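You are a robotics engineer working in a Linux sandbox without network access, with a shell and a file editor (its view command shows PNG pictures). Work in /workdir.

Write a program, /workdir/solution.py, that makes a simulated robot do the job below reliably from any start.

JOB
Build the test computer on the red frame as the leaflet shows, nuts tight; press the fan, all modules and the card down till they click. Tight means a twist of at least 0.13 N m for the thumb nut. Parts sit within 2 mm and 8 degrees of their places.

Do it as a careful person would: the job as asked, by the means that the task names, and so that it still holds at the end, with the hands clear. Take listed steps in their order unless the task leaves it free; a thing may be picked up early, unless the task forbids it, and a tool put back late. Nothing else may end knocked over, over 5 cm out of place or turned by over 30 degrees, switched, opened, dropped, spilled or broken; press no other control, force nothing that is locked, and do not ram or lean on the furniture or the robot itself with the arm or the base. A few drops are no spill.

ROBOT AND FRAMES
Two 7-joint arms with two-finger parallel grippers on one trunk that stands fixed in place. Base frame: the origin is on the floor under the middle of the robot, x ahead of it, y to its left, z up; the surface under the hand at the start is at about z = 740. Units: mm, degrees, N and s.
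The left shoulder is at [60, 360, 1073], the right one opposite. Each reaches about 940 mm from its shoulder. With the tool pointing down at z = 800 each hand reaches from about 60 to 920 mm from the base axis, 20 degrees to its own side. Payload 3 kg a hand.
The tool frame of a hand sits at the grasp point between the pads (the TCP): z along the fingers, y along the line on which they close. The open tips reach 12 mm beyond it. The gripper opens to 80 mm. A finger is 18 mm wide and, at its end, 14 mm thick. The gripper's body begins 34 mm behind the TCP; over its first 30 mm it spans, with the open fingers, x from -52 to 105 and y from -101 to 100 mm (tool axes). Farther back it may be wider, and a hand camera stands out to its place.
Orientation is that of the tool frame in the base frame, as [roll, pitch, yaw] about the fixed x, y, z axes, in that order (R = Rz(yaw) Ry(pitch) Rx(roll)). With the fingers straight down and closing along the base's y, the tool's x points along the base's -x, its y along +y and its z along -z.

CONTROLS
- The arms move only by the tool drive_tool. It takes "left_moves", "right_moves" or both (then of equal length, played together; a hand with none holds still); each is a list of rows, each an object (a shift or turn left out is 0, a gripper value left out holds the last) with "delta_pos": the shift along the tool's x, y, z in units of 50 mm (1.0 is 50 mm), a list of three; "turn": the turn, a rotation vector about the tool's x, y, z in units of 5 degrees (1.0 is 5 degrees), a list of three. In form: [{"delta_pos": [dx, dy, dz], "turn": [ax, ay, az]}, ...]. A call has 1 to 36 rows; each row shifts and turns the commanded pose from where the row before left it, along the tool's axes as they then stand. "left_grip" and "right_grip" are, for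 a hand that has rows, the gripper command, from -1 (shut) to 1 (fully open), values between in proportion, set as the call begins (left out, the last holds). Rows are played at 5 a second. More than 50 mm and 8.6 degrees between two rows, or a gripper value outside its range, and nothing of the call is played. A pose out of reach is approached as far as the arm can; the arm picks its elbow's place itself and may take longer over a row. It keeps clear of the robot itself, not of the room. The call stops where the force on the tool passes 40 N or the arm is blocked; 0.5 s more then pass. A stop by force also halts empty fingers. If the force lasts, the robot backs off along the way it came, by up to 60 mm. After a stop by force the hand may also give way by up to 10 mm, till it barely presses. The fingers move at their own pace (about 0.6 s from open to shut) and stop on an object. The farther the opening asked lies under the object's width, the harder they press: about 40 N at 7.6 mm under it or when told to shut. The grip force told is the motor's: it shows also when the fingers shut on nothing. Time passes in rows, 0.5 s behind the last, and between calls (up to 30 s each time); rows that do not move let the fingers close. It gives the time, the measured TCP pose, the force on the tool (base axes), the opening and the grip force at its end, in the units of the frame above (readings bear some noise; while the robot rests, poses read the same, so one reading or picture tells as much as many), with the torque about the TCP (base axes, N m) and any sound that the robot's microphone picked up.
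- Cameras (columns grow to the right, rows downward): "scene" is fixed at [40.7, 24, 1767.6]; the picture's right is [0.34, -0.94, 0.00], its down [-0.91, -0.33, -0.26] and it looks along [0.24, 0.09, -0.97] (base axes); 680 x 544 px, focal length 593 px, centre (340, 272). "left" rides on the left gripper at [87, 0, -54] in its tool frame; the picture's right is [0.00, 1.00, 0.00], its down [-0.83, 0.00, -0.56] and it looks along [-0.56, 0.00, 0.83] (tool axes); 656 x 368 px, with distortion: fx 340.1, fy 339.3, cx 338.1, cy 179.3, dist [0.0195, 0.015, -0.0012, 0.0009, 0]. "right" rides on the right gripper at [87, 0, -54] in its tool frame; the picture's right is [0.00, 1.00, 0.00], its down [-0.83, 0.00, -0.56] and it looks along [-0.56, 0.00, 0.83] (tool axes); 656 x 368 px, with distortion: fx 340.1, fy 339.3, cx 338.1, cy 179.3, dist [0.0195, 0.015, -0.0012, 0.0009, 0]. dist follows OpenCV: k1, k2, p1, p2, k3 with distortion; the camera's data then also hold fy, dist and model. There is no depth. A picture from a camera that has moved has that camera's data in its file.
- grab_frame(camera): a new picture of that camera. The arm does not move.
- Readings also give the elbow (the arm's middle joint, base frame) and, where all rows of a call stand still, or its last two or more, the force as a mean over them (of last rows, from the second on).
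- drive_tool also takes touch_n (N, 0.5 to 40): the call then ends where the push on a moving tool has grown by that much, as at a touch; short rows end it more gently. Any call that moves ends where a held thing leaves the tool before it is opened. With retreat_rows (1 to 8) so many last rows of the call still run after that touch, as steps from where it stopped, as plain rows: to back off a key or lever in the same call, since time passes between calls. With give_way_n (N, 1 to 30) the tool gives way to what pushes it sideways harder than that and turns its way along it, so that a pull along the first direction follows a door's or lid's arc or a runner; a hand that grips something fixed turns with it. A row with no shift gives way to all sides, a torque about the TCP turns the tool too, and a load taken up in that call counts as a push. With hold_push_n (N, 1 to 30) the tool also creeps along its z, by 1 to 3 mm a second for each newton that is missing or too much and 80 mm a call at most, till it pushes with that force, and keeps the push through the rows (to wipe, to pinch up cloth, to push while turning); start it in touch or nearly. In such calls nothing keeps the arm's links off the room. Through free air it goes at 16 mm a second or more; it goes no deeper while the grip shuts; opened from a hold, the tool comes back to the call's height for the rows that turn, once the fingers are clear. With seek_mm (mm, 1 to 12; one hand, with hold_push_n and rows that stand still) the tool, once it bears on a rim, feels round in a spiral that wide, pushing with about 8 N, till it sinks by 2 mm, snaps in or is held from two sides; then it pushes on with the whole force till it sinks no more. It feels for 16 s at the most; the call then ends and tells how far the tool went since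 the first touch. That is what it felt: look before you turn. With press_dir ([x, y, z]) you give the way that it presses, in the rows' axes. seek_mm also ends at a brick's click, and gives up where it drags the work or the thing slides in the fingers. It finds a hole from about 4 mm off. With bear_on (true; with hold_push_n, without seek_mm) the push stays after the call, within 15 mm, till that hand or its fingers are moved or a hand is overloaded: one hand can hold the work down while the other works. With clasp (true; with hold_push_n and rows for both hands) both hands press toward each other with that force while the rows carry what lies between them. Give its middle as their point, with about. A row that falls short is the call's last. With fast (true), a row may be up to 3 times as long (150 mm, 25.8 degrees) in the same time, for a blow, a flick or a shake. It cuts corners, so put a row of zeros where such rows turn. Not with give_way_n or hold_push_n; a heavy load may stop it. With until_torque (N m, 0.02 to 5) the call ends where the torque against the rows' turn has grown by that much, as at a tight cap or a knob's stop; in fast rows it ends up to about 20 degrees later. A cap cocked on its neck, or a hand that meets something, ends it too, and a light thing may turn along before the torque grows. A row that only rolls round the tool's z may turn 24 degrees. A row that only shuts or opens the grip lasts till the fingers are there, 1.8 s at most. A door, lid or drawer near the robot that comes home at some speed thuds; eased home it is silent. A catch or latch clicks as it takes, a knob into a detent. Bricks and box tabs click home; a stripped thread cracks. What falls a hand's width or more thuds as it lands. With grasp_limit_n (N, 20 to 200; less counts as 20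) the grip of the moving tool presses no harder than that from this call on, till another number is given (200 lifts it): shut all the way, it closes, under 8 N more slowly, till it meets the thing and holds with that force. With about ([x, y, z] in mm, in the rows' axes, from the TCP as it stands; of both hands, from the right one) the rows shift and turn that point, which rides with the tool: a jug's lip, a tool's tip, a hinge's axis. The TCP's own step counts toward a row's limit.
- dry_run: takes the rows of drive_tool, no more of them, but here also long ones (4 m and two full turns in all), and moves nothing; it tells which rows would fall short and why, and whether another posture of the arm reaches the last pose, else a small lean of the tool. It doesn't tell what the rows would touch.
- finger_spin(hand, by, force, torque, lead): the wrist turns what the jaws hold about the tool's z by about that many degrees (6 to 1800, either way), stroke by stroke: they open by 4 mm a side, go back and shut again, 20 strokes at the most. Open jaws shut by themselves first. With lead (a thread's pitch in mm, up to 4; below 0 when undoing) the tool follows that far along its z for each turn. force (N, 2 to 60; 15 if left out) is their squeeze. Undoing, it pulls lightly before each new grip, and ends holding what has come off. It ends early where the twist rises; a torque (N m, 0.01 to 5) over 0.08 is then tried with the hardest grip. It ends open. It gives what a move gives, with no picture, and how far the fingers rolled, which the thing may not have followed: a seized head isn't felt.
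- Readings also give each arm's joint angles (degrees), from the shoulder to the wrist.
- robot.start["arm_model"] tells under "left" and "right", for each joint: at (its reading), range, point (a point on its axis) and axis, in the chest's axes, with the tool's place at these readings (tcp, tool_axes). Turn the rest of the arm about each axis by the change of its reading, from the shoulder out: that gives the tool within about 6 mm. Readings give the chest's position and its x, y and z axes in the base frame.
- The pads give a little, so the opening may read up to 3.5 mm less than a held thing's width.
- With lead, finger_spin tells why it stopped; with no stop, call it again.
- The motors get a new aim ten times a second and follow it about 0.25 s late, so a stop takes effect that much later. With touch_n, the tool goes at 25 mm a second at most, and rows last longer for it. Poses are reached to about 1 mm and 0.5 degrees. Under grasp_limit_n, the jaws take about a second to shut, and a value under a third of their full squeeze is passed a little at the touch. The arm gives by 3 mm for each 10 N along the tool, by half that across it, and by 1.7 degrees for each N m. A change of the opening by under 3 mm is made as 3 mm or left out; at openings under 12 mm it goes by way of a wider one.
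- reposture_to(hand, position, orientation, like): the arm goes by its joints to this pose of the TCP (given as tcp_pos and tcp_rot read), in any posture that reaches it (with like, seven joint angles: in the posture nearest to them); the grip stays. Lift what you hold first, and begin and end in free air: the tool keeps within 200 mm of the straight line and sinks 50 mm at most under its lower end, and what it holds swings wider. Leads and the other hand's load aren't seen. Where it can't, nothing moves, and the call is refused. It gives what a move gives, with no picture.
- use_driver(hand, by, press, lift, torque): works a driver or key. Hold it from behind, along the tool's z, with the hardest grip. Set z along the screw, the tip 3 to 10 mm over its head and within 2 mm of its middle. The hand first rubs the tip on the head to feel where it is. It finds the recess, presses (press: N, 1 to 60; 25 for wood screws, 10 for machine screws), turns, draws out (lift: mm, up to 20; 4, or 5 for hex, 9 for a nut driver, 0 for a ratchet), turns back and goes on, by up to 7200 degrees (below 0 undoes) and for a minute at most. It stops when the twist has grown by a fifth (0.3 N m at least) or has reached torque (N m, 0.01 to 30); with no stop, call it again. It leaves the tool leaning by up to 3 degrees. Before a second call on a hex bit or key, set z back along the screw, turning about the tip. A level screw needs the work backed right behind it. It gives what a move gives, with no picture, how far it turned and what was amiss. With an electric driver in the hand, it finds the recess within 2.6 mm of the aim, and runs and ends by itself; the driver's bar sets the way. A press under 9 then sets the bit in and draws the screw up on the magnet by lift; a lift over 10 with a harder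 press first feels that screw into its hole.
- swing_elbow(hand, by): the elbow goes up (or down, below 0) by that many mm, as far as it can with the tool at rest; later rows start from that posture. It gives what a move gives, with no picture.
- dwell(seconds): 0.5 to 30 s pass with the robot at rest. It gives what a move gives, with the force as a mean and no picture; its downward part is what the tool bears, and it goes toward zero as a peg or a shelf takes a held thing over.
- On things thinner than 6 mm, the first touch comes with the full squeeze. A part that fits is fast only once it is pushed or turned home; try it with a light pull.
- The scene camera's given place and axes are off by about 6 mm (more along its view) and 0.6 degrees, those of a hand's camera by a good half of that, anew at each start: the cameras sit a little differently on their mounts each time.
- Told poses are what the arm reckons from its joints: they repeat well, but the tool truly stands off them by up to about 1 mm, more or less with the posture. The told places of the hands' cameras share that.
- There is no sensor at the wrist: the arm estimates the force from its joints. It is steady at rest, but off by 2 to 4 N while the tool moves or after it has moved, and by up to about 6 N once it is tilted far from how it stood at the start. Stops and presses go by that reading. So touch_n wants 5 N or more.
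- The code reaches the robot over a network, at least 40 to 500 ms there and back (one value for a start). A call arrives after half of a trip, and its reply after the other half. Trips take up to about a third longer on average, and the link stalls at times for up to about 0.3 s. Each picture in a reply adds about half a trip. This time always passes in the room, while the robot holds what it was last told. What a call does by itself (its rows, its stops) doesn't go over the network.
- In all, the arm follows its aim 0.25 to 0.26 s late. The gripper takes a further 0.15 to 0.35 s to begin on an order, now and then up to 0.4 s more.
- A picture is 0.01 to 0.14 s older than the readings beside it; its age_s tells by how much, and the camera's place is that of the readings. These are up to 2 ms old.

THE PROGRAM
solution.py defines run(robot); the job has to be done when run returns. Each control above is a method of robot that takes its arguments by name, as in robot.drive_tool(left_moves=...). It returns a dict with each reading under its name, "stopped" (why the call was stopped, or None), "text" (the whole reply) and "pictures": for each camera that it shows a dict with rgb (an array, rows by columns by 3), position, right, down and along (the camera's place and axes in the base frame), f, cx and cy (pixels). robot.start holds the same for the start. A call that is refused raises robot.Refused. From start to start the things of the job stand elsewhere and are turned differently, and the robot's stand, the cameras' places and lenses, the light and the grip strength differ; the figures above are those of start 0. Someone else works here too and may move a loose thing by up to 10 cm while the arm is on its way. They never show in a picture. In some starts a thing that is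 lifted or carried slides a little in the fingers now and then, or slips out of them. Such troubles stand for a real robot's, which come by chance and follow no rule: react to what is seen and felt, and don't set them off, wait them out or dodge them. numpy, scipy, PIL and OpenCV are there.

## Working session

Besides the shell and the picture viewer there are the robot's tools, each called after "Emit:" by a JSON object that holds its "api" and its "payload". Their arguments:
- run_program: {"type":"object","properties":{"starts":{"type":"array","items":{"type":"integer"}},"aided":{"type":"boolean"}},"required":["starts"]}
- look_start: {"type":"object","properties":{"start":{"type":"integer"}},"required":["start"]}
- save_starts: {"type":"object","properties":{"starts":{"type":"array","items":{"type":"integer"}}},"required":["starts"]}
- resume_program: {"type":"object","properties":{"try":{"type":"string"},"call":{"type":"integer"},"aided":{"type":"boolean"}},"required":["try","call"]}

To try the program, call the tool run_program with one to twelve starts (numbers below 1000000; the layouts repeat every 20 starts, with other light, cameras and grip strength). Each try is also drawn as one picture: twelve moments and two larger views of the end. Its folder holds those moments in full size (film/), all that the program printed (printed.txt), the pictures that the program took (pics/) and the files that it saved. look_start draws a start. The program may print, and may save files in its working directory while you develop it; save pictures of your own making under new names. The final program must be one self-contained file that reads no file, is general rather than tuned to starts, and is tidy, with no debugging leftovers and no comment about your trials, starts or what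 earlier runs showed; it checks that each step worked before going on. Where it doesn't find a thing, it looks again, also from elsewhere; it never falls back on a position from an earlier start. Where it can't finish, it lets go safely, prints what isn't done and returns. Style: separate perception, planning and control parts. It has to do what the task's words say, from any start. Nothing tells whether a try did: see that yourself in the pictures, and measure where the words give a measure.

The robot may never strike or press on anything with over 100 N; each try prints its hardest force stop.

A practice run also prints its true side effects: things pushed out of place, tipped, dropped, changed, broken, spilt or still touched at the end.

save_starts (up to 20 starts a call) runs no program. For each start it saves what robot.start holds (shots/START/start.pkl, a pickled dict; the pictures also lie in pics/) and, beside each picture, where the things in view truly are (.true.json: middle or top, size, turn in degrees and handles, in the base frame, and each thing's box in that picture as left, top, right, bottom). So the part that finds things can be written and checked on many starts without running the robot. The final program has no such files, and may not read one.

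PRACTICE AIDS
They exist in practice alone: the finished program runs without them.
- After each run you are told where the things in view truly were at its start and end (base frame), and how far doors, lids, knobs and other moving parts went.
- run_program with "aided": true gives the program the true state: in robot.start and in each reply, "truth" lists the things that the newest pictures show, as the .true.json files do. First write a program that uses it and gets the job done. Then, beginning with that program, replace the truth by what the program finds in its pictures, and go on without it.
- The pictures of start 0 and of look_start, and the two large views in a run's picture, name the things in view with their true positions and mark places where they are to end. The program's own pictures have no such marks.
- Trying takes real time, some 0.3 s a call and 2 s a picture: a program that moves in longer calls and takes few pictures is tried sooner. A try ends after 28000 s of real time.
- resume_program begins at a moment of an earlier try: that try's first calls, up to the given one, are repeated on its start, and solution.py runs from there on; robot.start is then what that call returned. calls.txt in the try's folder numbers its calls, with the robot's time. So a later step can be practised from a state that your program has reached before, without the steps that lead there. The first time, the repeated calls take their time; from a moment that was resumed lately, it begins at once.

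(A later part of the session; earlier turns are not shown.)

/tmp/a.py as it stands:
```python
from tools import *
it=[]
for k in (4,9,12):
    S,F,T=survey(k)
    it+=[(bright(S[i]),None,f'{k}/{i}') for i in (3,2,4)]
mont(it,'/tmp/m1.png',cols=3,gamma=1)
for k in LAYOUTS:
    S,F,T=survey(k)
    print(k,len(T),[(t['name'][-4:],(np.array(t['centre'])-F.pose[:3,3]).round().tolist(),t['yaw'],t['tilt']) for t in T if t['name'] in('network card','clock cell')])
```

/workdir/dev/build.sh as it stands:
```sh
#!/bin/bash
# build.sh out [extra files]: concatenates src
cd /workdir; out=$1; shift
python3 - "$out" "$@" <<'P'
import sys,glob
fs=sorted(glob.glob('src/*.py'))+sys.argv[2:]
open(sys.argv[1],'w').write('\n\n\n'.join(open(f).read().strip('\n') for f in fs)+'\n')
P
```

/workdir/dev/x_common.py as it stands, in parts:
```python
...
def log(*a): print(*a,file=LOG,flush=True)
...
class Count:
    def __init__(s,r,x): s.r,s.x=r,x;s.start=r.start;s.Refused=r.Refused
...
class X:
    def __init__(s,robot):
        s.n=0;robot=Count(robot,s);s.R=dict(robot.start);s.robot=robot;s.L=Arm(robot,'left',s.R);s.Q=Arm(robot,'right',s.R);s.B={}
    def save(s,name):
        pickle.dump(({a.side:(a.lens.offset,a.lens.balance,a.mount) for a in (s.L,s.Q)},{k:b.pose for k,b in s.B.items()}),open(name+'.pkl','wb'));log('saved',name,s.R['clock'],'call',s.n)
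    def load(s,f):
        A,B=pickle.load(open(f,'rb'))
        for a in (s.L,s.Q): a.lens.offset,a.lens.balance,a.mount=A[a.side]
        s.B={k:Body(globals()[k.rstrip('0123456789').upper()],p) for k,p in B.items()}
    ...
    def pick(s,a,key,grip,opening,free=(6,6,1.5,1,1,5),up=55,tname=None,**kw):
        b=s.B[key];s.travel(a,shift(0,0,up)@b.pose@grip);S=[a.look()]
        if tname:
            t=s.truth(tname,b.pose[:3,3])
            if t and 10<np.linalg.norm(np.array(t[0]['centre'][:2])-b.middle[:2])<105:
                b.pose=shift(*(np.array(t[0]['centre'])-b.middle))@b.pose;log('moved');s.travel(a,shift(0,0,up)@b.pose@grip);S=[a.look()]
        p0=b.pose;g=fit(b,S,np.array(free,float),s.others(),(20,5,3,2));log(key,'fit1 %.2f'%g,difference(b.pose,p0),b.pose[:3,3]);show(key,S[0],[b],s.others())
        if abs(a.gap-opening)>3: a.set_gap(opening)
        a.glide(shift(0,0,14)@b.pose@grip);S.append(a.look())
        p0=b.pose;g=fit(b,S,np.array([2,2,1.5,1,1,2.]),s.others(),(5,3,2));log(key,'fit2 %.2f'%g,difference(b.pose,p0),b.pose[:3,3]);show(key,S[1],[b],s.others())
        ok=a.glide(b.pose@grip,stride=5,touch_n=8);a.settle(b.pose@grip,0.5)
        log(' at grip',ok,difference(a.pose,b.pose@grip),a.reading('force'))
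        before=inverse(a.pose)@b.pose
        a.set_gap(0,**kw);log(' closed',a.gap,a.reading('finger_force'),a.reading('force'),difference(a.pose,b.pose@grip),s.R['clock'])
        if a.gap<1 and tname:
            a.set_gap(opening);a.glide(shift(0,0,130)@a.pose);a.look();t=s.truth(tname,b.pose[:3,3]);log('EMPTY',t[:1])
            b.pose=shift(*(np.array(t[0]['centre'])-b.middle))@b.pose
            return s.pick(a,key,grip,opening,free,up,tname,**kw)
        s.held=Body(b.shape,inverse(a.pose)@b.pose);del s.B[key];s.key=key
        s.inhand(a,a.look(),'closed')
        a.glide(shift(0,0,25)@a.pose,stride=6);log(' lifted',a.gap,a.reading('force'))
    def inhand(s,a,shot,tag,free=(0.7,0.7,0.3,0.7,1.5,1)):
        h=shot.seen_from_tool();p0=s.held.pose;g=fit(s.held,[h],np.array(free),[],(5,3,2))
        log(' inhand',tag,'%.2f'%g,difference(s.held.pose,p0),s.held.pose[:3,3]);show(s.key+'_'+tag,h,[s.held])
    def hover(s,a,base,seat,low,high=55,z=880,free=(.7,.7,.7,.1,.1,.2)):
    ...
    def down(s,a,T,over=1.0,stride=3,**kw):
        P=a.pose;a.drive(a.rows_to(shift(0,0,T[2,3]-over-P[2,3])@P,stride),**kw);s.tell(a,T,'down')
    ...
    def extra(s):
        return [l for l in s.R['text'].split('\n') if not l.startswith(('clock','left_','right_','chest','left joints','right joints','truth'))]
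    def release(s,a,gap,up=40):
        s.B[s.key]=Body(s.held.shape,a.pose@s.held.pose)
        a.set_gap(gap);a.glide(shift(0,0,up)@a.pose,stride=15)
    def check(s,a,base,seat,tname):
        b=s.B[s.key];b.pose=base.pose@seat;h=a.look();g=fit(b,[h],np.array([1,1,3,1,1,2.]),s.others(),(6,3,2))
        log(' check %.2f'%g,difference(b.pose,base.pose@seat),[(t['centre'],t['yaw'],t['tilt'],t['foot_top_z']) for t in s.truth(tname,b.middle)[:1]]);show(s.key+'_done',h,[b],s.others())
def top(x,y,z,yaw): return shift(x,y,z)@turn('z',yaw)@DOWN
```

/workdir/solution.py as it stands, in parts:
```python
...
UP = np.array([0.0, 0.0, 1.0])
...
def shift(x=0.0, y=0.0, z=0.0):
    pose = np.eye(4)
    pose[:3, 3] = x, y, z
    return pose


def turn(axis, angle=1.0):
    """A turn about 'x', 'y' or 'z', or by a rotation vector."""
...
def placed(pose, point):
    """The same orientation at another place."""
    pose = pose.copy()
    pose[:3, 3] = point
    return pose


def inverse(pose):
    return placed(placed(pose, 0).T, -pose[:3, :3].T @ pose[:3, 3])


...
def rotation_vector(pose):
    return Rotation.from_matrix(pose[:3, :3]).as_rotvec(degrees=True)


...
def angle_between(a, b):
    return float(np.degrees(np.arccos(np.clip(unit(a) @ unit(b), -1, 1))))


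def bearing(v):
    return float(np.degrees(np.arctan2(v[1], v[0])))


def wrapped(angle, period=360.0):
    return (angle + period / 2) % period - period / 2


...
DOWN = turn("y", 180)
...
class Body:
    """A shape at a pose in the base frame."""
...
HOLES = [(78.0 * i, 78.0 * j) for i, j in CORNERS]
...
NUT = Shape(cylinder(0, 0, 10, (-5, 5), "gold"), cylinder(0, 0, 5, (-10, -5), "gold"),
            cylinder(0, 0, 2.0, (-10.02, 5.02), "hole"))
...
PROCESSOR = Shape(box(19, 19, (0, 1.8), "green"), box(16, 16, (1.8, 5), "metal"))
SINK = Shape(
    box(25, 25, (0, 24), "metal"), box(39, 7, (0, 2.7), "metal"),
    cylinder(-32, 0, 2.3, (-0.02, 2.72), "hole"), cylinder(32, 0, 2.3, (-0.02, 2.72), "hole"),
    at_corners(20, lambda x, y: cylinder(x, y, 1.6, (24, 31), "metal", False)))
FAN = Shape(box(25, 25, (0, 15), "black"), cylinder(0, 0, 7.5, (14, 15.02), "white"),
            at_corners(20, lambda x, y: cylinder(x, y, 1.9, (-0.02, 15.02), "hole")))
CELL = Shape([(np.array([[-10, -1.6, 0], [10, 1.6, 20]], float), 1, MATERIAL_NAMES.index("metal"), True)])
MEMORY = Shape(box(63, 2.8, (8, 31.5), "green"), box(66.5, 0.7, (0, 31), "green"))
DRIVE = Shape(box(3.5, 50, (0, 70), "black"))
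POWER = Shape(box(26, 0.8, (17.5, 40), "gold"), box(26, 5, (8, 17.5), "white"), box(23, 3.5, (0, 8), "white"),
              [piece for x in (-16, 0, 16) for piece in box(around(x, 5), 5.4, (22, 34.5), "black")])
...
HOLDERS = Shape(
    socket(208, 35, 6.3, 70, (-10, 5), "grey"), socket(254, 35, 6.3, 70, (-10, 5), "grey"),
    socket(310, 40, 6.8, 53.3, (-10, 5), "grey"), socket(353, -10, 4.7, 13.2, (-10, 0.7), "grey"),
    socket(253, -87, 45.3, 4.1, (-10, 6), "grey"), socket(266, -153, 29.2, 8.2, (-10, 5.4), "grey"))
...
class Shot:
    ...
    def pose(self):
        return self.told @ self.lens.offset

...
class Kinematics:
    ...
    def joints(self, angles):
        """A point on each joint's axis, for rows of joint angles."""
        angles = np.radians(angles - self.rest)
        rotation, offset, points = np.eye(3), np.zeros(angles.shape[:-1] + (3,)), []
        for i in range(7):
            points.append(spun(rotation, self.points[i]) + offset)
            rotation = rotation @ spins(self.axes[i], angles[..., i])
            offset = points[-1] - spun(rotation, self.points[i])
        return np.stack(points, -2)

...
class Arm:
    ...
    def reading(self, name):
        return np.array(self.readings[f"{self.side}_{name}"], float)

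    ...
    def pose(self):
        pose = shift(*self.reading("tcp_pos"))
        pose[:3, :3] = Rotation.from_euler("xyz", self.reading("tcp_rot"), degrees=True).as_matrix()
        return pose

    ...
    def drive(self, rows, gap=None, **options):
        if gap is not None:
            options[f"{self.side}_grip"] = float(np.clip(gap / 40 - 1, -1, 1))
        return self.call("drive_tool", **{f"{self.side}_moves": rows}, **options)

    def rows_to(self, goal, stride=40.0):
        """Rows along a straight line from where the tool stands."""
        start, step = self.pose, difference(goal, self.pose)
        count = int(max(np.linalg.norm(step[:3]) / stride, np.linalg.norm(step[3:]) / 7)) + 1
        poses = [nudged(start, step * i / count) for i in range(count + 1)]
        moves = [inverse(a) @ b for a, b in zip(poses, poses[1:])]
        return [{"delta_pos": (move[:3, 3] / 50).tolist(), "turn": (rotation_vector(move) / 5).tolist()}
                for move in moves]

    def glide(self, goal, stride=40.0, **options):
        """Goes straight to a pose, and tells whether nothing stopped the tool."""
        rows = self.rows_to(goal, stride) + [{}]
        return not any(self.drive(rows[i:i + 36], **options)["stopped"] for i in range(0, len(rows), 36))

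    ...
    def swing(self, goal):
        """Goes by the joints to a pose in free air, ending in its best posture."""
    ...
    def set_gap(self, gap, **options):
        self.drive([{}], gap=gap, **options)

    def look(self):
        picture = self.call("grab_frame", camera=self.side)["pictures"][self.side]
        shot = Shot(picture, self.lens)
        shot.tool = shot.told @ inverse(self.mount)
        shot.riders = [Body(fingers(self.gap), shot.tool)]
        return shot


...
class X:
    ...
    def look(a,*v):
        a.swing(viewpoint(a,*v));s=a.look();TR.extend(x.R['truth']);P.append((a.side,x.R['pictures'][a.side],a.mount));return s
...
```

View /tmp/m1.png

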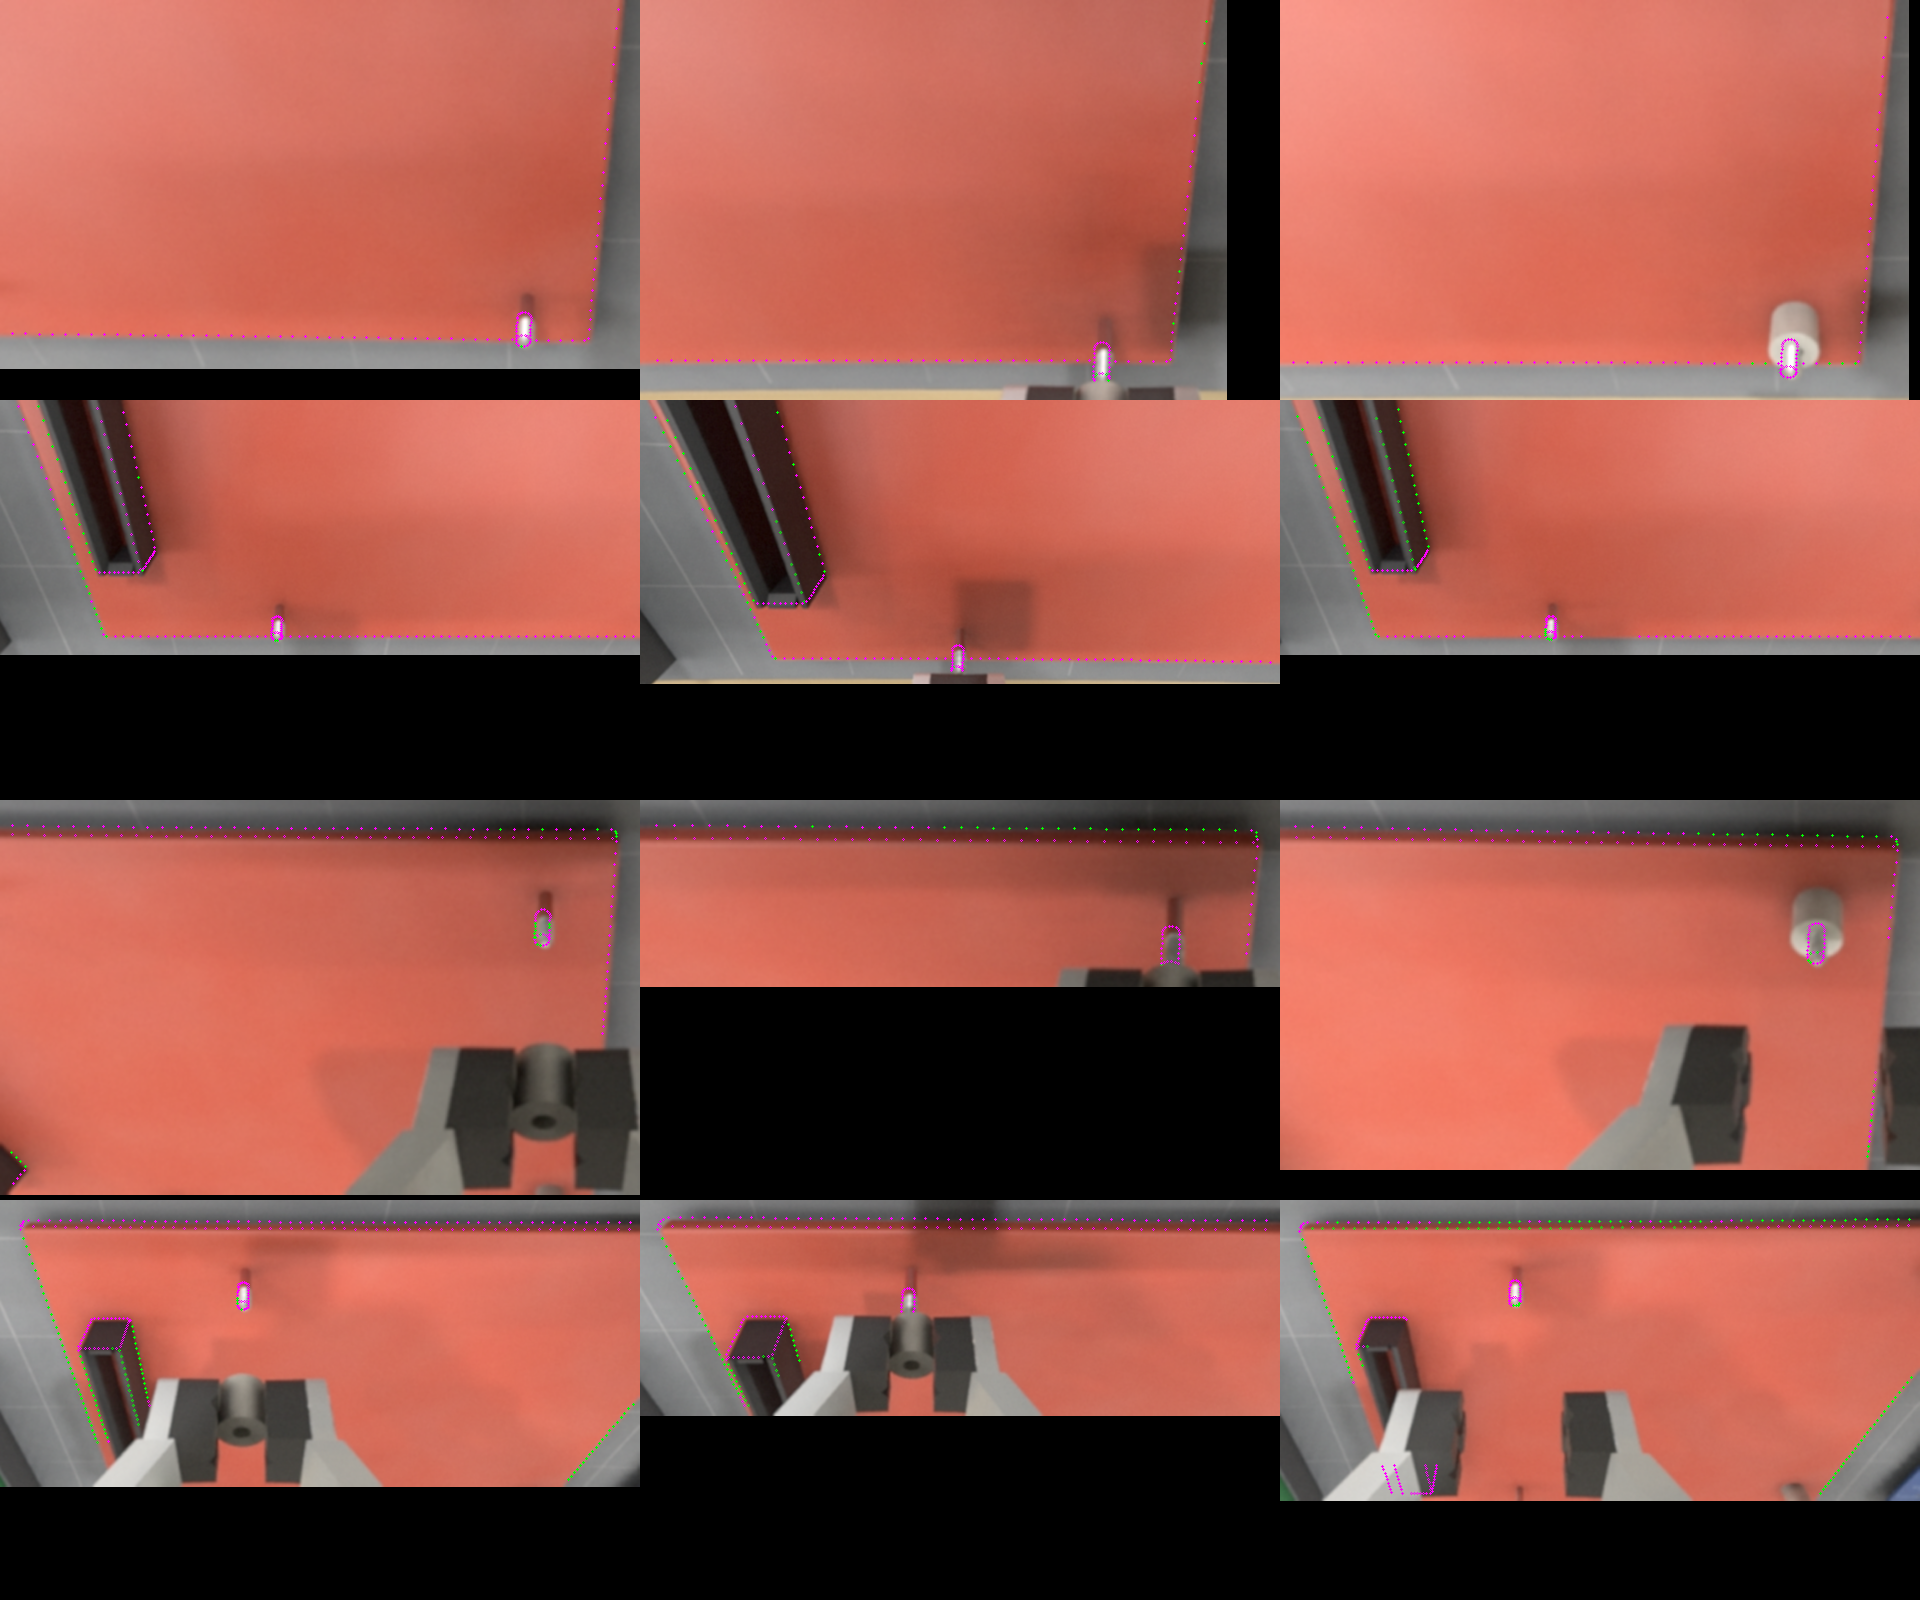

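```bash
cd /workdir && cat > dev/py <<'E'
#!/bin/bash
PYTHONPATH=/workdir/dev:$PYTHONPATH exec python3 "$@"
E
dev/py /tmp/a.py
```

```text
0 17 [('cell', [-9.0, -352.0, 1.0], 0.0, 2)]
1 16 [('cell', [-10.0, -352.0, 1.0], 0.0, 2)]
2 16 [('cell', [-10.0, -352.0, -0.0], 0.0, 2)]
3 16 [('cell', [-8.0, -354.0, 2.0], 0.0, 2)]
4 16 [('cell', [-8.0, -353.0, 2.0], 0.0, 1)]
5 16 [('cell', [-9.0, -355.0, 1.0], 0.0, 2)]
6 16 [('cell', [-10.0, -352.0, 0.0], 0.0, 2)]
7 16 [('cell', [-10.0, -352.0, 0.0], 0.0, 1)]
8 16 [('cell', [-11.0, -353.0, -0.0], 0.0, 2)]
9 16 [('cell', [-10.0, -354.0, 0.0], 0.0, 2)]
10 16 [('cell', [-9.0, -352.0, 1.0], 0.0, 2)]
11 16 [('cell', [-10.0, -353.0, 1.0], 0.0, 2)]
12 16 [('cell', [-10.0, -353.0, 1.0], 0.0, 1)]
13 16 [('cell', [-8.0, -352.0, 0.0], 0.0, 2)]
14 16 [('cell', [-9.0, -354.0, 1.0], 0.0, 2)]
16 16 [('cell', [-11.0, -352.0, -0.0], 0.0, 2)]
```

View /tmp/m1.png

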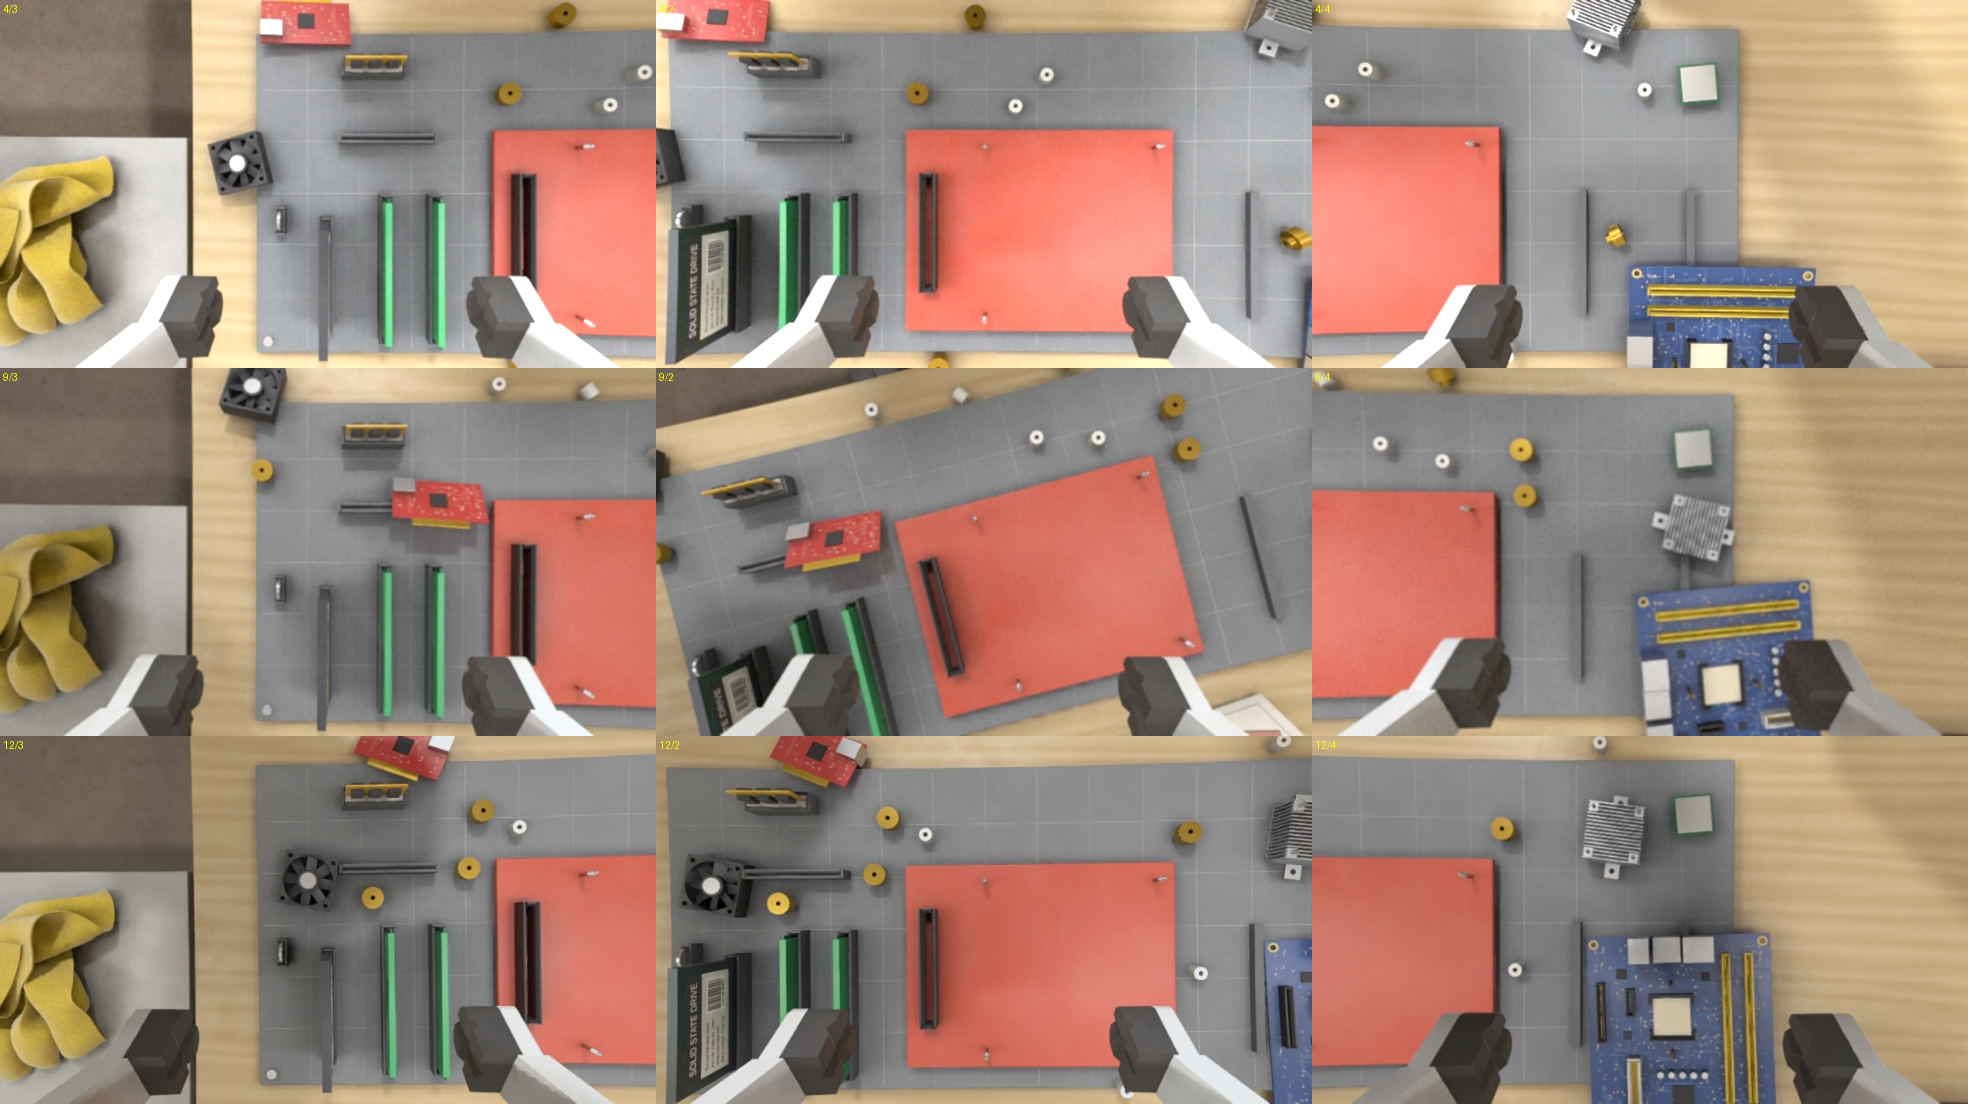

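```bash
cd /workdir && cat > /tmp/x4.py <<'E'
import time,traceback
def roll(a,deg,step=24):
    n=int(np.ceil(abs(deg)/step));return [{"turn":[0,0,deg/n/5]}]*n
def nut(x,a,B,k,p,h):
    x.B[k]=Body(NUT,shift(*p))
    x.pick(a,k,top(0,0,10.5,0),34,free=(6,6,1.5,.1,.1,.1),tname='thumb nut')
    seat=shift(*h,10)@turn('z',90)
    T=x.hover(a,B,seat,11)
    x.down(a,T,0,stride=2,touch_n=14);x.save(k+'_on')
    P=a.pose;head=bearing(P[:3,3]-a.kinematics.shoulder);log('head',head,a.kinematics.low[6],a.kinematics.high[6])
    y0=head+(87 if a.side=='left' else 177);yaw=bearing(-P[:3,0]);tot=0;z=P[2,3]
    def fix(yaw):
        G=top(P[0,3],P[1,3],z,yaw);m=inverse(a.pose)@G
        return [{"delta_pos":(m[:3,3]/50).tolist(),"turn":(rotation_vector(m)*(1,1,0)/5).tolist()}]
    def now(exp): return exp+wrapped(bearing(-a.pose[:3,0])-exp)
    def info(t): log('  ',t,'tot %.0f'%tot,a.pose[:3,3]-P[:3,3],'lean %.1f'%angle_between(a.pose[:3,2],-UP),'F',a.reading('force'),'T',a.reading('ft_torque')*100,'gap',a.gap,a.reading('finger_force'),'q',a.reading('joint angles')[[2,6]],'t',x.R['clock'],int(time.time()%1000),[l[:70] for l in x.extra()])
    for s in range(12):
        if s or yaw-(y0-264)<30:
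            a.drive([{}]+fix(yaw)+roll(a,yaw-y0),gap=27);yaw=now(y0)
            if s<2: info('back')
        r=a.drive([{}]+roll(a,yaw-(y0-264)),gap=17,until_torque=0.07)
        y1=now(yaw-130) if r['stopped'] else now(y0-264);tot+=yaw-y1;z-=(yaw-y1)/360*0.7;yaw=y1;info('fwd')
        if r['stopped']: break
    a.drive([{}]+fix(yaw)+roll(a,yaw-y0),gap=27);yaw=y0;a.set_gap(0);info('shut')
    for s in range(14):
        a.drive(roll(a,8,4)+[{},{}]);tot+=8;info('slow')
        if abs(a.reading('ft_torque')[2])>0.2: break
    x.release(a,34);x.check(a,B,seat,'thumb nut');x.save(k)
def put(x,a,B,k,shape,pose,grip,opening,seat,low,name,forces,free=(4,4,1.5,1,1,3),rel=None,z=900):
    x.B[k]=Body(shape,pose)
    x.pick(a,k,grip,opening,free=free)
    a.glide(shift(0,0,15)@a.pose)
    T=x.hover(a,B,seat,low,z=z)
    for f in forces:
        x.down(a,T,f*0.3+1,stride=2,touch_n=f)
    x.inhand(a,a.look(),'seated',free=(1,1,2,1,1.5,1))
    x.release(a,rel or opening,50);x.check(a,B,seat,name);x.save(k)
def run(robot):
    x=X(robot);L,Q=x.L,x.Q;x.load('/workdir/runs/013_start6/board.pkl');B=x.B['board'];F=x.B['frame'];H=shift(526,28,758)@turn('z',-90);x.B['holders']=Body(HOLDERS,H)
    nut(x,L,B,'nut0',(381,168,758),HOLES[0])
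    put(x,L,B,'processor',PROCESSOR,shift(391,310,755)@turn('z',-85),top(0,0,10.5,0),50,shift(-10,-6,2.4),10,'processor',(8,))
    L.swing(placed(DOWN,(350,600,1020)))
    put(x,Q,B,'cell',CELL,H@shift(353,-10,-10)@turn('z',90),top(0,0,24,0),16,shift(-24,-44,0),13,'clock cell',(8,16,26,38),free=(2,2,1,2,2,2))
    put(x,Q,B,'sink',SINK,shift(355,85,748)@turn('z',25),top(0,0,29,0),62,shift(-10,-6,7.4),15,'alloy heat sink',(8,16,26))
    put(x,Q,B,'fan',FAN,shift(637,-345,757)@turn('z',-5)@shift(0,0,-7.5),top(0,0,15,90),64,shift(-10,-6,31.4),13,'cooler fan',(8,16,26,38),free=(4,4,3,10,10,3))
    put(x,Q,B,'memory0',MEMORY,H@shift(208,35,-10)@turn('z',90),top(0,0,34,0),18,shift(0,64,0),13,'green memory module',(8,16,26,38),free=(2,2,1,2,2,1))
    put(x,Q,F,'drive',DRIVE,H@shift(310,40,-10),top(0,0,62,90),20,shift(130,0,0),22,'test drive',(8,16,26,38),free=(2,2,1,2,2,1),z=920)
    put(x,Q,B,'power',POWER,H@shift(266,-153,-10),top(0,0,36,0),24,shift(52,-42,0),16,'power module',(8,16,26,38),free=(2,2,1,2,2,1))
E
dev/build.sh solution.py dev/x_common.py /tmp/x4.py; grep -n "name.*fan" -A0 shots/6/pics/000_scene.true.json | head -0
```

```text
(no output)
```

Emit:
{"api": "resume_program", "payload": {"try": "013_start6", "call": 133, "aided": true}}

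```text
start 6: the program crashed; ended at 170 s after 0 calls; force stops 0; side effects: none; picture: runs/016_start6/film.png
truly, at the start (base frame, mm): nylon spacer middle [422.0, 153.0, 754.0], turned 45.0 degrees; nylon spacer middle [450.0, 383.0, 746.0], turned -5.0 degrees; nylon spacer middle [322.0, 216.0, 746.0], turned -70.0 degrees; nylon spacer middle [401.0, -111.0, 754.0], turned 40.0 degrees; blue main board middle [549.0, 252.0, 770.0], turned -90.0 degrees; processor middle [391.0, 310.0, 757.0], turned -85.0 degrees; alloy heat sink middle [355.0, 85.0, 763.0], turned 25.0 degrees; test drive middle [566.0, -282.0, 783.0], turned -90.0 degrees; clock cell middle [516.0, -325.0, 758.0], turned 0.0 degrees; thumb nut middle [322.0, -294.0, 749.0], turned -103.0 degrees; thumb nut middle [323.0, -48.0, 747.0], turned -51.0 degrees; thumb nut middle [381.0, 168.0, 755.0], turned 143.0 degrees; thumb nut middle [352.0, -135.0, 755.0], turned -147.0 degrees; cooler fan middle [637.0, -345.0, 757.0], turned -5.0 degrees; green memory module middle [561.0, -180.0, 764.0], turned 0.0 degrees; green memory module middle [561.0, -226.0, 764.0], turned 0.0 degrees
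truly, at the end (base frame, mm): nylon spacer middle [604.0, 106.0, 764.0], turned 46.0 degrees; nylon spacer middle [448.0, 106.0, 764.0], turned -72.0 degrees; blue main board middle [526.0, 27.0, 785.0], turned -90.0 degrees; processor middle [391.0, 310.0, 757.0], turned -85.0 degrees; alloy heat sink middle [355.0, 85.0, 763.0], turned 25.0 degrees; test drive middle [566.0, -282.0, 783.0], turned -90.0 degrees; clock cell middle [516.0, -325.0, 758.0], turned 0.0 degrees; thumb nut middle [322.0, -294.0, 749.0], turned -103.0 degrees; thumb nut middle [323.0, -48.0, 747.0], turned -51.0 degrees; thumb nut middle [381.0, 168.0, 755.0], turned 143.0 degrees; thumb nut middle [352.0, -135.0, 755.0], turned -147.0 degrees; cooler fan middle [637.0, -345.0, 757.0], turned -5.0 degrees; green memory module middle [561.0, -180.0, 764.0], turned 0.0 degrees; green memory module middle [561.0, -226.0, 764.0], turned 0.0 degrees; power module middle [373.0, -238.0, 768.0], turned -90.0 degrees; network card middle [469.0, -312.0, 753.0], turned 103.0 degrees
Traceback (most recent call last):
  File "solution.py", line 912, in run
    x=X(robot);L,Q=x.L,x.Q;x.load('/workdir/runs/013_start6/board.pkl');B=x.B['board'];F=x.B['frame'];H=shift(526,28,758)@turn('z',-90);x.B['holders']=Body(HOLDERS,H)
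  File "solution.py", line 796, in __init__
    s.n=0;robot=Count(robot,s);s.R=dict(robot.start);s.robot=robot;s.L=Arm(robot,'left',s.R);s.Q=Arm(robot,'right',s.R);s.B={}
                                                                                                 ~~~^^^^^^^^^^^^^^^^^^^
  File "solution.py", line 691, in __init__
    self.mount = inverse(self.pose) @ Shot(readings["pictures"][side], self.lens).told
                                           ~~~~~~~~~~~~~~~~~~~~^^^^^^
KeyError: 'right'
```

```bash
cd /workdir; d=$(ls -d runs/* | tail -1); echo $d; sed 's/  */ /g; s/\[ /[/g' $d/log.txt | cut -c1-215 | head -150
```

```text
runs/016_start6
```

```bash
cd /workdir && python3 - <<'E'
s=open('dev/x_common.py').read()
old="s.R=dict(robot.start);s.robot=robot;s.L=Arm(robot,'left',s.R);s.Q=Arm(robot,'right',s.R);s.B={}"
new="s.R=dict(pickle.load(open(first,'rb')) if first else robot.start);s.robot=robot;s.L=Arm(robot,'left',s.R);s.Q=Arm(robot,'right',s.R);s.B={};s.R.update(robot.start)"
if old in s:
    s=s.replace(old,new).replace("def __init__(s,robot):\n        s.n=0","def __init__(s,robot,first=None):\n        s.n=0")
    open('dev/x_common.py','w').write(s)
t=open('/tmp/x4.py').read()
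t=t.replace("x=X(robot);L,Q","x=X(robot,'/workdir/shots/6/start.pkl');L,Q")
open('/tmp/x4.py','w').write(t)
E
grep -n "first" dev/x_common.py /tmp/x4.py | cut -c1-160; grep -c "start.pkl" /tmp/x4.py; dev/build.sh solution.py dev/x_common.py /tmp/x4.py && python3 -m py_compile solution.py && echo built
```

```text
dev/x_common.py:32:    def __init__(s,robot,first=None):
dev/x_common.py:33:        s.n=0;robot=Count(robot,s);s.R=dict(pickle.load(open(first,'rb')) if first else robot.start);s.robot=robot;s.L=Arm(robot,'left',s.R);
1
built
```

Emit:
{"api": "resume_program", "payload": {"try": "013_start6", "call": 133, "aided": true}}

```text
start 6: the program crashed; ended at 467 s after 230 calls; force stops 7, the hardest at 55 N; side effects: rig power is still touched; picture: runs/017_start6/film.png
truly, at the start (base frame, mm): nylon spacer middle [422.0, 153.0, 754.0], turned 45.0 degrees; nylon spacer middle [450.0, 383.0, 746.0], turned -5.0 degrees; nylon spacer middle [322.0, 216.0, 746.0], turned -70.0 degrees; nylon spacer middle [401.0, -111.0, 754.0], turned 40.0 degrees; blue main board middle [549.0, 252.0, 770.0], turned -90.0 degrees; processor middle [391.0, 310.0, 757.0], turned -85.0 degrees; alloy heat sink middle [355.0, 85.0, 763.0], turned 25.0 degrees; test drive middle [566.0, -282.0, 783.0], turned -90.0 degrees; clock cell middle [516.0, -325.0, 758.0], turned 0.0 degrees; thumb nut middle [322.0, -294.0, 749.0], turned -103.0 degrees; thumb nut middle [323.0, -48.0, 747.0], turned -51.0 degrees; thumb nut middle [381.0, 168.0, 755.0], turned 143.0 degrees; thumb nut middle [352.0, -135.0, 755.0], turned -147.0 degrees; cooler fan middle [637.0, -345.0, 757.0], turned -5.0 degrees; green memory module middle [561.0, -180.0, 764.0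], turned 0.0 degrees; green memory module middle [561.0, -226.0, 764.0], turned 0.0 degrees
truly, at the end (base frame, mm): nylon spacer middle [435.0, 105.0, 764.0], turned -71.0 degrees; blue main board middle [515.0, 30.0, 785.0], turned -88.0 degrees; processor middle [509.0, 40.0, 776.0], turned -88.0 degrees; alloy heat sink middle [525.0, 41.0, 794.0], turned -89.0 degrees; test drive middle [530.0, -101.0, 802.0], turned -88.0 degrees; clock cell middle [516.0, -325.0, 758.0], turned 0.0 degrees; thumb nut middle [322.0, -294.0, 749.0], turned -103.0 degrees; thumb nut middle [323.0, -48.0, 747.0], turned -51.0 degrees; thumb nut middle [590.0, 110.0, 783.0], turned 28.0 degrees; thumb nut middle [352.0, -135.0, 755.0], turned -147.0 degrees; cooler fan middle [525.0, 41.0, 810.0], turned -89.0 degrees; green memory module middle [618.0, 33.0, 758.0], turned -88.0 degrees; green memory module middle [561.0, -226.0, 764.0], turned 0.0 degrees; power module middle [372.0, -238.0, 884.0], turned -90.0 degrees; network card middle [469.0, -312.0, 753.0], turned 103.0 degrees; grey antistatic board middle [491.0, 0.0, 752.0], turned -90.0 degrees
Traceback (most recent call last):
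  File "solution.py", line 708, in call
    reply = getattr(self.robot, control)(**arguments)
Refused: it found no way there; nothing moved

The above exception was the direct cause of the following exception:

Traceback (most recent call last):
  File "solution.py", line 921, in run
    put(x,Q,B,'power',POWER,H@shift(266,-153,-10),top(0,0,36,0),24,shift(52,-42,0),16,'power module',(8,16,26,38),free=(2,2,1,2,2,1))
    ~~~^^^^^^^^^^^^^^^^^^^^^^^^^^^^^^^^^^^^^^^^^^^^^^^^^^^^^^^^^^^^^^^^^^^^^^^^^^^^^^^^^^^^^^^^^^^^^^^^^^^^^^^^^^^^^^^^^^^^^^^^^^^^^^
  File "solution.py", line 906, in put
    T=x.hover(a,B,seat,low,z=z)
  File "solution.py", line 850, in hover
    s.travel(a,T(high),z);S=[]
    ~~~~~~~~^^^^^^^^^^^^^
  File "solution.py", line 821, in travel
    a.swing(placed(T,(*T[:2,3],max(z,T[2,3]))))
    ~~~~~~~^^^^^^^^^^^^^^^^^^^^^^^^^^^^^^^^^^^^
  File "solution.py", line 749, in swing
    reply = self.call("reposture_to", hand=self.side, position=goal[:3, 3].tolist(), like=angles.tolist(),
  File "solution.py", line 710, in call
    raise Trouble(f"{control} was refused: {refusal}") from refusal
<run_path>.Trouble: reposture_to was refused: it found no way there; nothing moved
```

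```bash
cd /workdir; d=$(ls -d runs/* | tail -1); echo $d; sed 's/  */ /g; s/\[ /[/g' $d/log.txt | cut -c1-215 | head -40
```

```text
runs/017_start6
nut0 fit1 0.82 [0.44 0.01 -0.07 -0. -0. -0. ] [381.44 168.01 757.93]
nut0 fit2 0.84 [-0.48 0.08 0.78 -0.12 0.15 -0.02] [380.97 168.09 758.71]
 at grip True [0. -0.31 -0.31 -0.28 -0.05 0.02] [-0.4 -1.6 2.5]
 closed 18.7 38.1 [-0.4 -1.6 2.8] [-0.1 -0.41 -0.31 -0.28 -0.05 0.02] 180.7
 inhand closed 0.84 [0.2 -0.39 0.1 -0.08 0.23 0.01] [0.11 0.08 10.29]
 lifted 18.7 [0.1 -0.5 -0.4]
 inhand hover55 0.75 [-0.01 -0.02 0.02 -0.03 0.04 0.01] [0.1 0.05 10.3 ]
 base 0.79 [0.11 0.22 -0.17 0.01 -0.01 -0.04]
 inhand hover11 0.72 [0.02 0.01 0.05 -0.07 0.45 0. ] [0.12 0.06 10.35]
 base 0.73 [0.02 -0.07 -0.07 0.03 0.01 0. ]
 settled [-0.38 0.02 0.15 0.24 -0.04 0.18] [1.5 -1.2 1.2]
 down [-0.18 0.32 4.75 0.24 0.06 0.08] F [1.5 -2. 1.4] gap 18.5 t 196.4 ["stopped in row 6 (left hand): TOUCH's line, as far along as th"]
saved nut0_on 196.4 call 23
head -25.060833755065776 -209.0 119.0
 fwd tot 5 [0. 0. 0.] lean 0.6 F [0. -2.5 0.5] T [27. -8. 3.] gap 18.7 19.9 q [1.7 21.3] t 197.6 297 ['stopped in row 3 (left hand): the torque grew by the amount asked; the']
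 shut tot 5 [0. 0.1 -0.2] lean 0.2 F [1.7 -2.2 2.4] T [20. 7. 3.] gap 18.2 37.9 q [-11. 78.8] t 200.9 302 []
 slow tot 13 [0. 0.1 -0.2] lean 0.2 F [0. -2. 0.4] T [23. -28. 1.] gap 18.2 37.9 q [-9.5 72. ] t 202.3 307 []
 slow tot 21 [-0.1 0.1 -0.2] lean 0.1 F [0. -1.8 0.7] T [13. -18. -6.] gap 18.2 38.4 q [-8. 65.2] t 203.8 314 []
 slow tot 29 [-0.1 0.1 -0.2] lean 0.1 F [-1. -2.3 0.2] T [17. -16. -10.] gap 18.2 37.6 q [-6.5 58.4] t 205.3 320 []
 slow tot 37 [-0.1 0.1 -0.2] lean 0.0 F [1.7 -2. 0.8] T [23. 1. 2.] gap 18.2 38.2 q [-5. 51.6] t 206.7 326 []
 slow tot 45 [-0.2 0.1 -0.2] lean 0.1 F [2.2 0.5 2. ] T [-7. 1. 2.] gap 18.2 37.5 q [-3.5 44.7] t 208.2 332 []
 slow tot 53 [-0.2 0.2 -0.3] lean 0.1 F [1.3 -1.4 1.8] T [23. -11. -12.] gap 18.2 38.0 q [-1.9 38. ] t 209.7 337 []
 slow tot 61 [-0.2 0.2 -0.3] lean 0.1 F [1. -0.3 2.6] T [14. 2. 10.] gap 18.2 38.3 q [-0.4 31.1] t 211.1 342 []
 slow tot 69 [-0.2 0.3 -0.3] lean 0.1 F [0.3 -1.2 2.1] T [11. -5. -5.] gap 18.2 37.9 q [1.2 24.1] t 212.6 348 []
 slow tot 77 [-0.2 0.3 -0.3] lean 0.2 F [1.2 -1.6 0.5] T [14. -3. 8.] gap 18.2 37.9 q [2.7 17.3] t 214.0 353 []
 slow tot 85 [-0.2 0.3 -0.3] lean 0.2 F [0.8 -1.5 0.7] T [10. -1. 5.] gap 18.2 38.0 q [4.3 10.4] t 215.5 359 []
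 slow tot 93 [-0.2 0.4 -0.3] lean 0.1 F [-1.2 0.1 0.9] T [30. -11. 6.] gap 18.2 37.7 q [5.9 3.4] t 217.0 365 []
 slow tot 101 [-0.1 0.4 -0.3] lean 0.1 F [-1.4 0.4 1.3] T [11. -12. -5.] gap 18.2 37.5 q [7.4 -3.4] t 218.4 371 []
 slow tot 109 [-0.1 0.4 -0.4] lean 0.1 F [-0.6 -0.8 1.4] T [29. -6. 3.] gap 18.2 37.9 q [9. -10.5] t 219.9 377 []
 slow tot 117 [-0.1 0.4 -0.4] lean 0.0 F [-1.3 -0.1 2.3] T [34. -15. -4.] gap 18.2 37.7 q [10.5 -17.1] t 221.3 383 []
 check 0.69 [0.06 -0.29 3.63 0.06 0.07 0.01] [([604.0, 105.0, 783.0], 26.0, 0, [775.0, 790.0])]
saved nut0 223.9 call 43
processor fit1 0.56 [-0.4 -2.12 -1.61 0.52 -0.09 -0.37] [390.6 307.88 753.39]
processor fit2 0.63 [0.12 -0.74 0.36 0.28 -0.01 0.14] [390.71 307.14 753.75]
 at grip True [-0.19 -0.2 0.05 -0. 0.06 -0.07] [-0.1 0. 1.4]
 closed 36.2 38.2 [-0.2 0.1 1.1] [-0.09 -0.2 -0.05 -0. 0.06 -0.07] 236.6
 inhand closed 0.59 [0.91 -0.18 0.16 0.21 -0.09 0.14] [1.1 -0.06 10.62]
 lifted 36.2 [-0.4 0.3 1. ]
 inhand hover55 0.56 [-0.02 -0.08 -0.03 0.15 0.03 0.05] [1.07 -0.14 10.59]
 base 0.68 [-0.07 -1.43 -0.04 0.11 -0.09 0.08]
```

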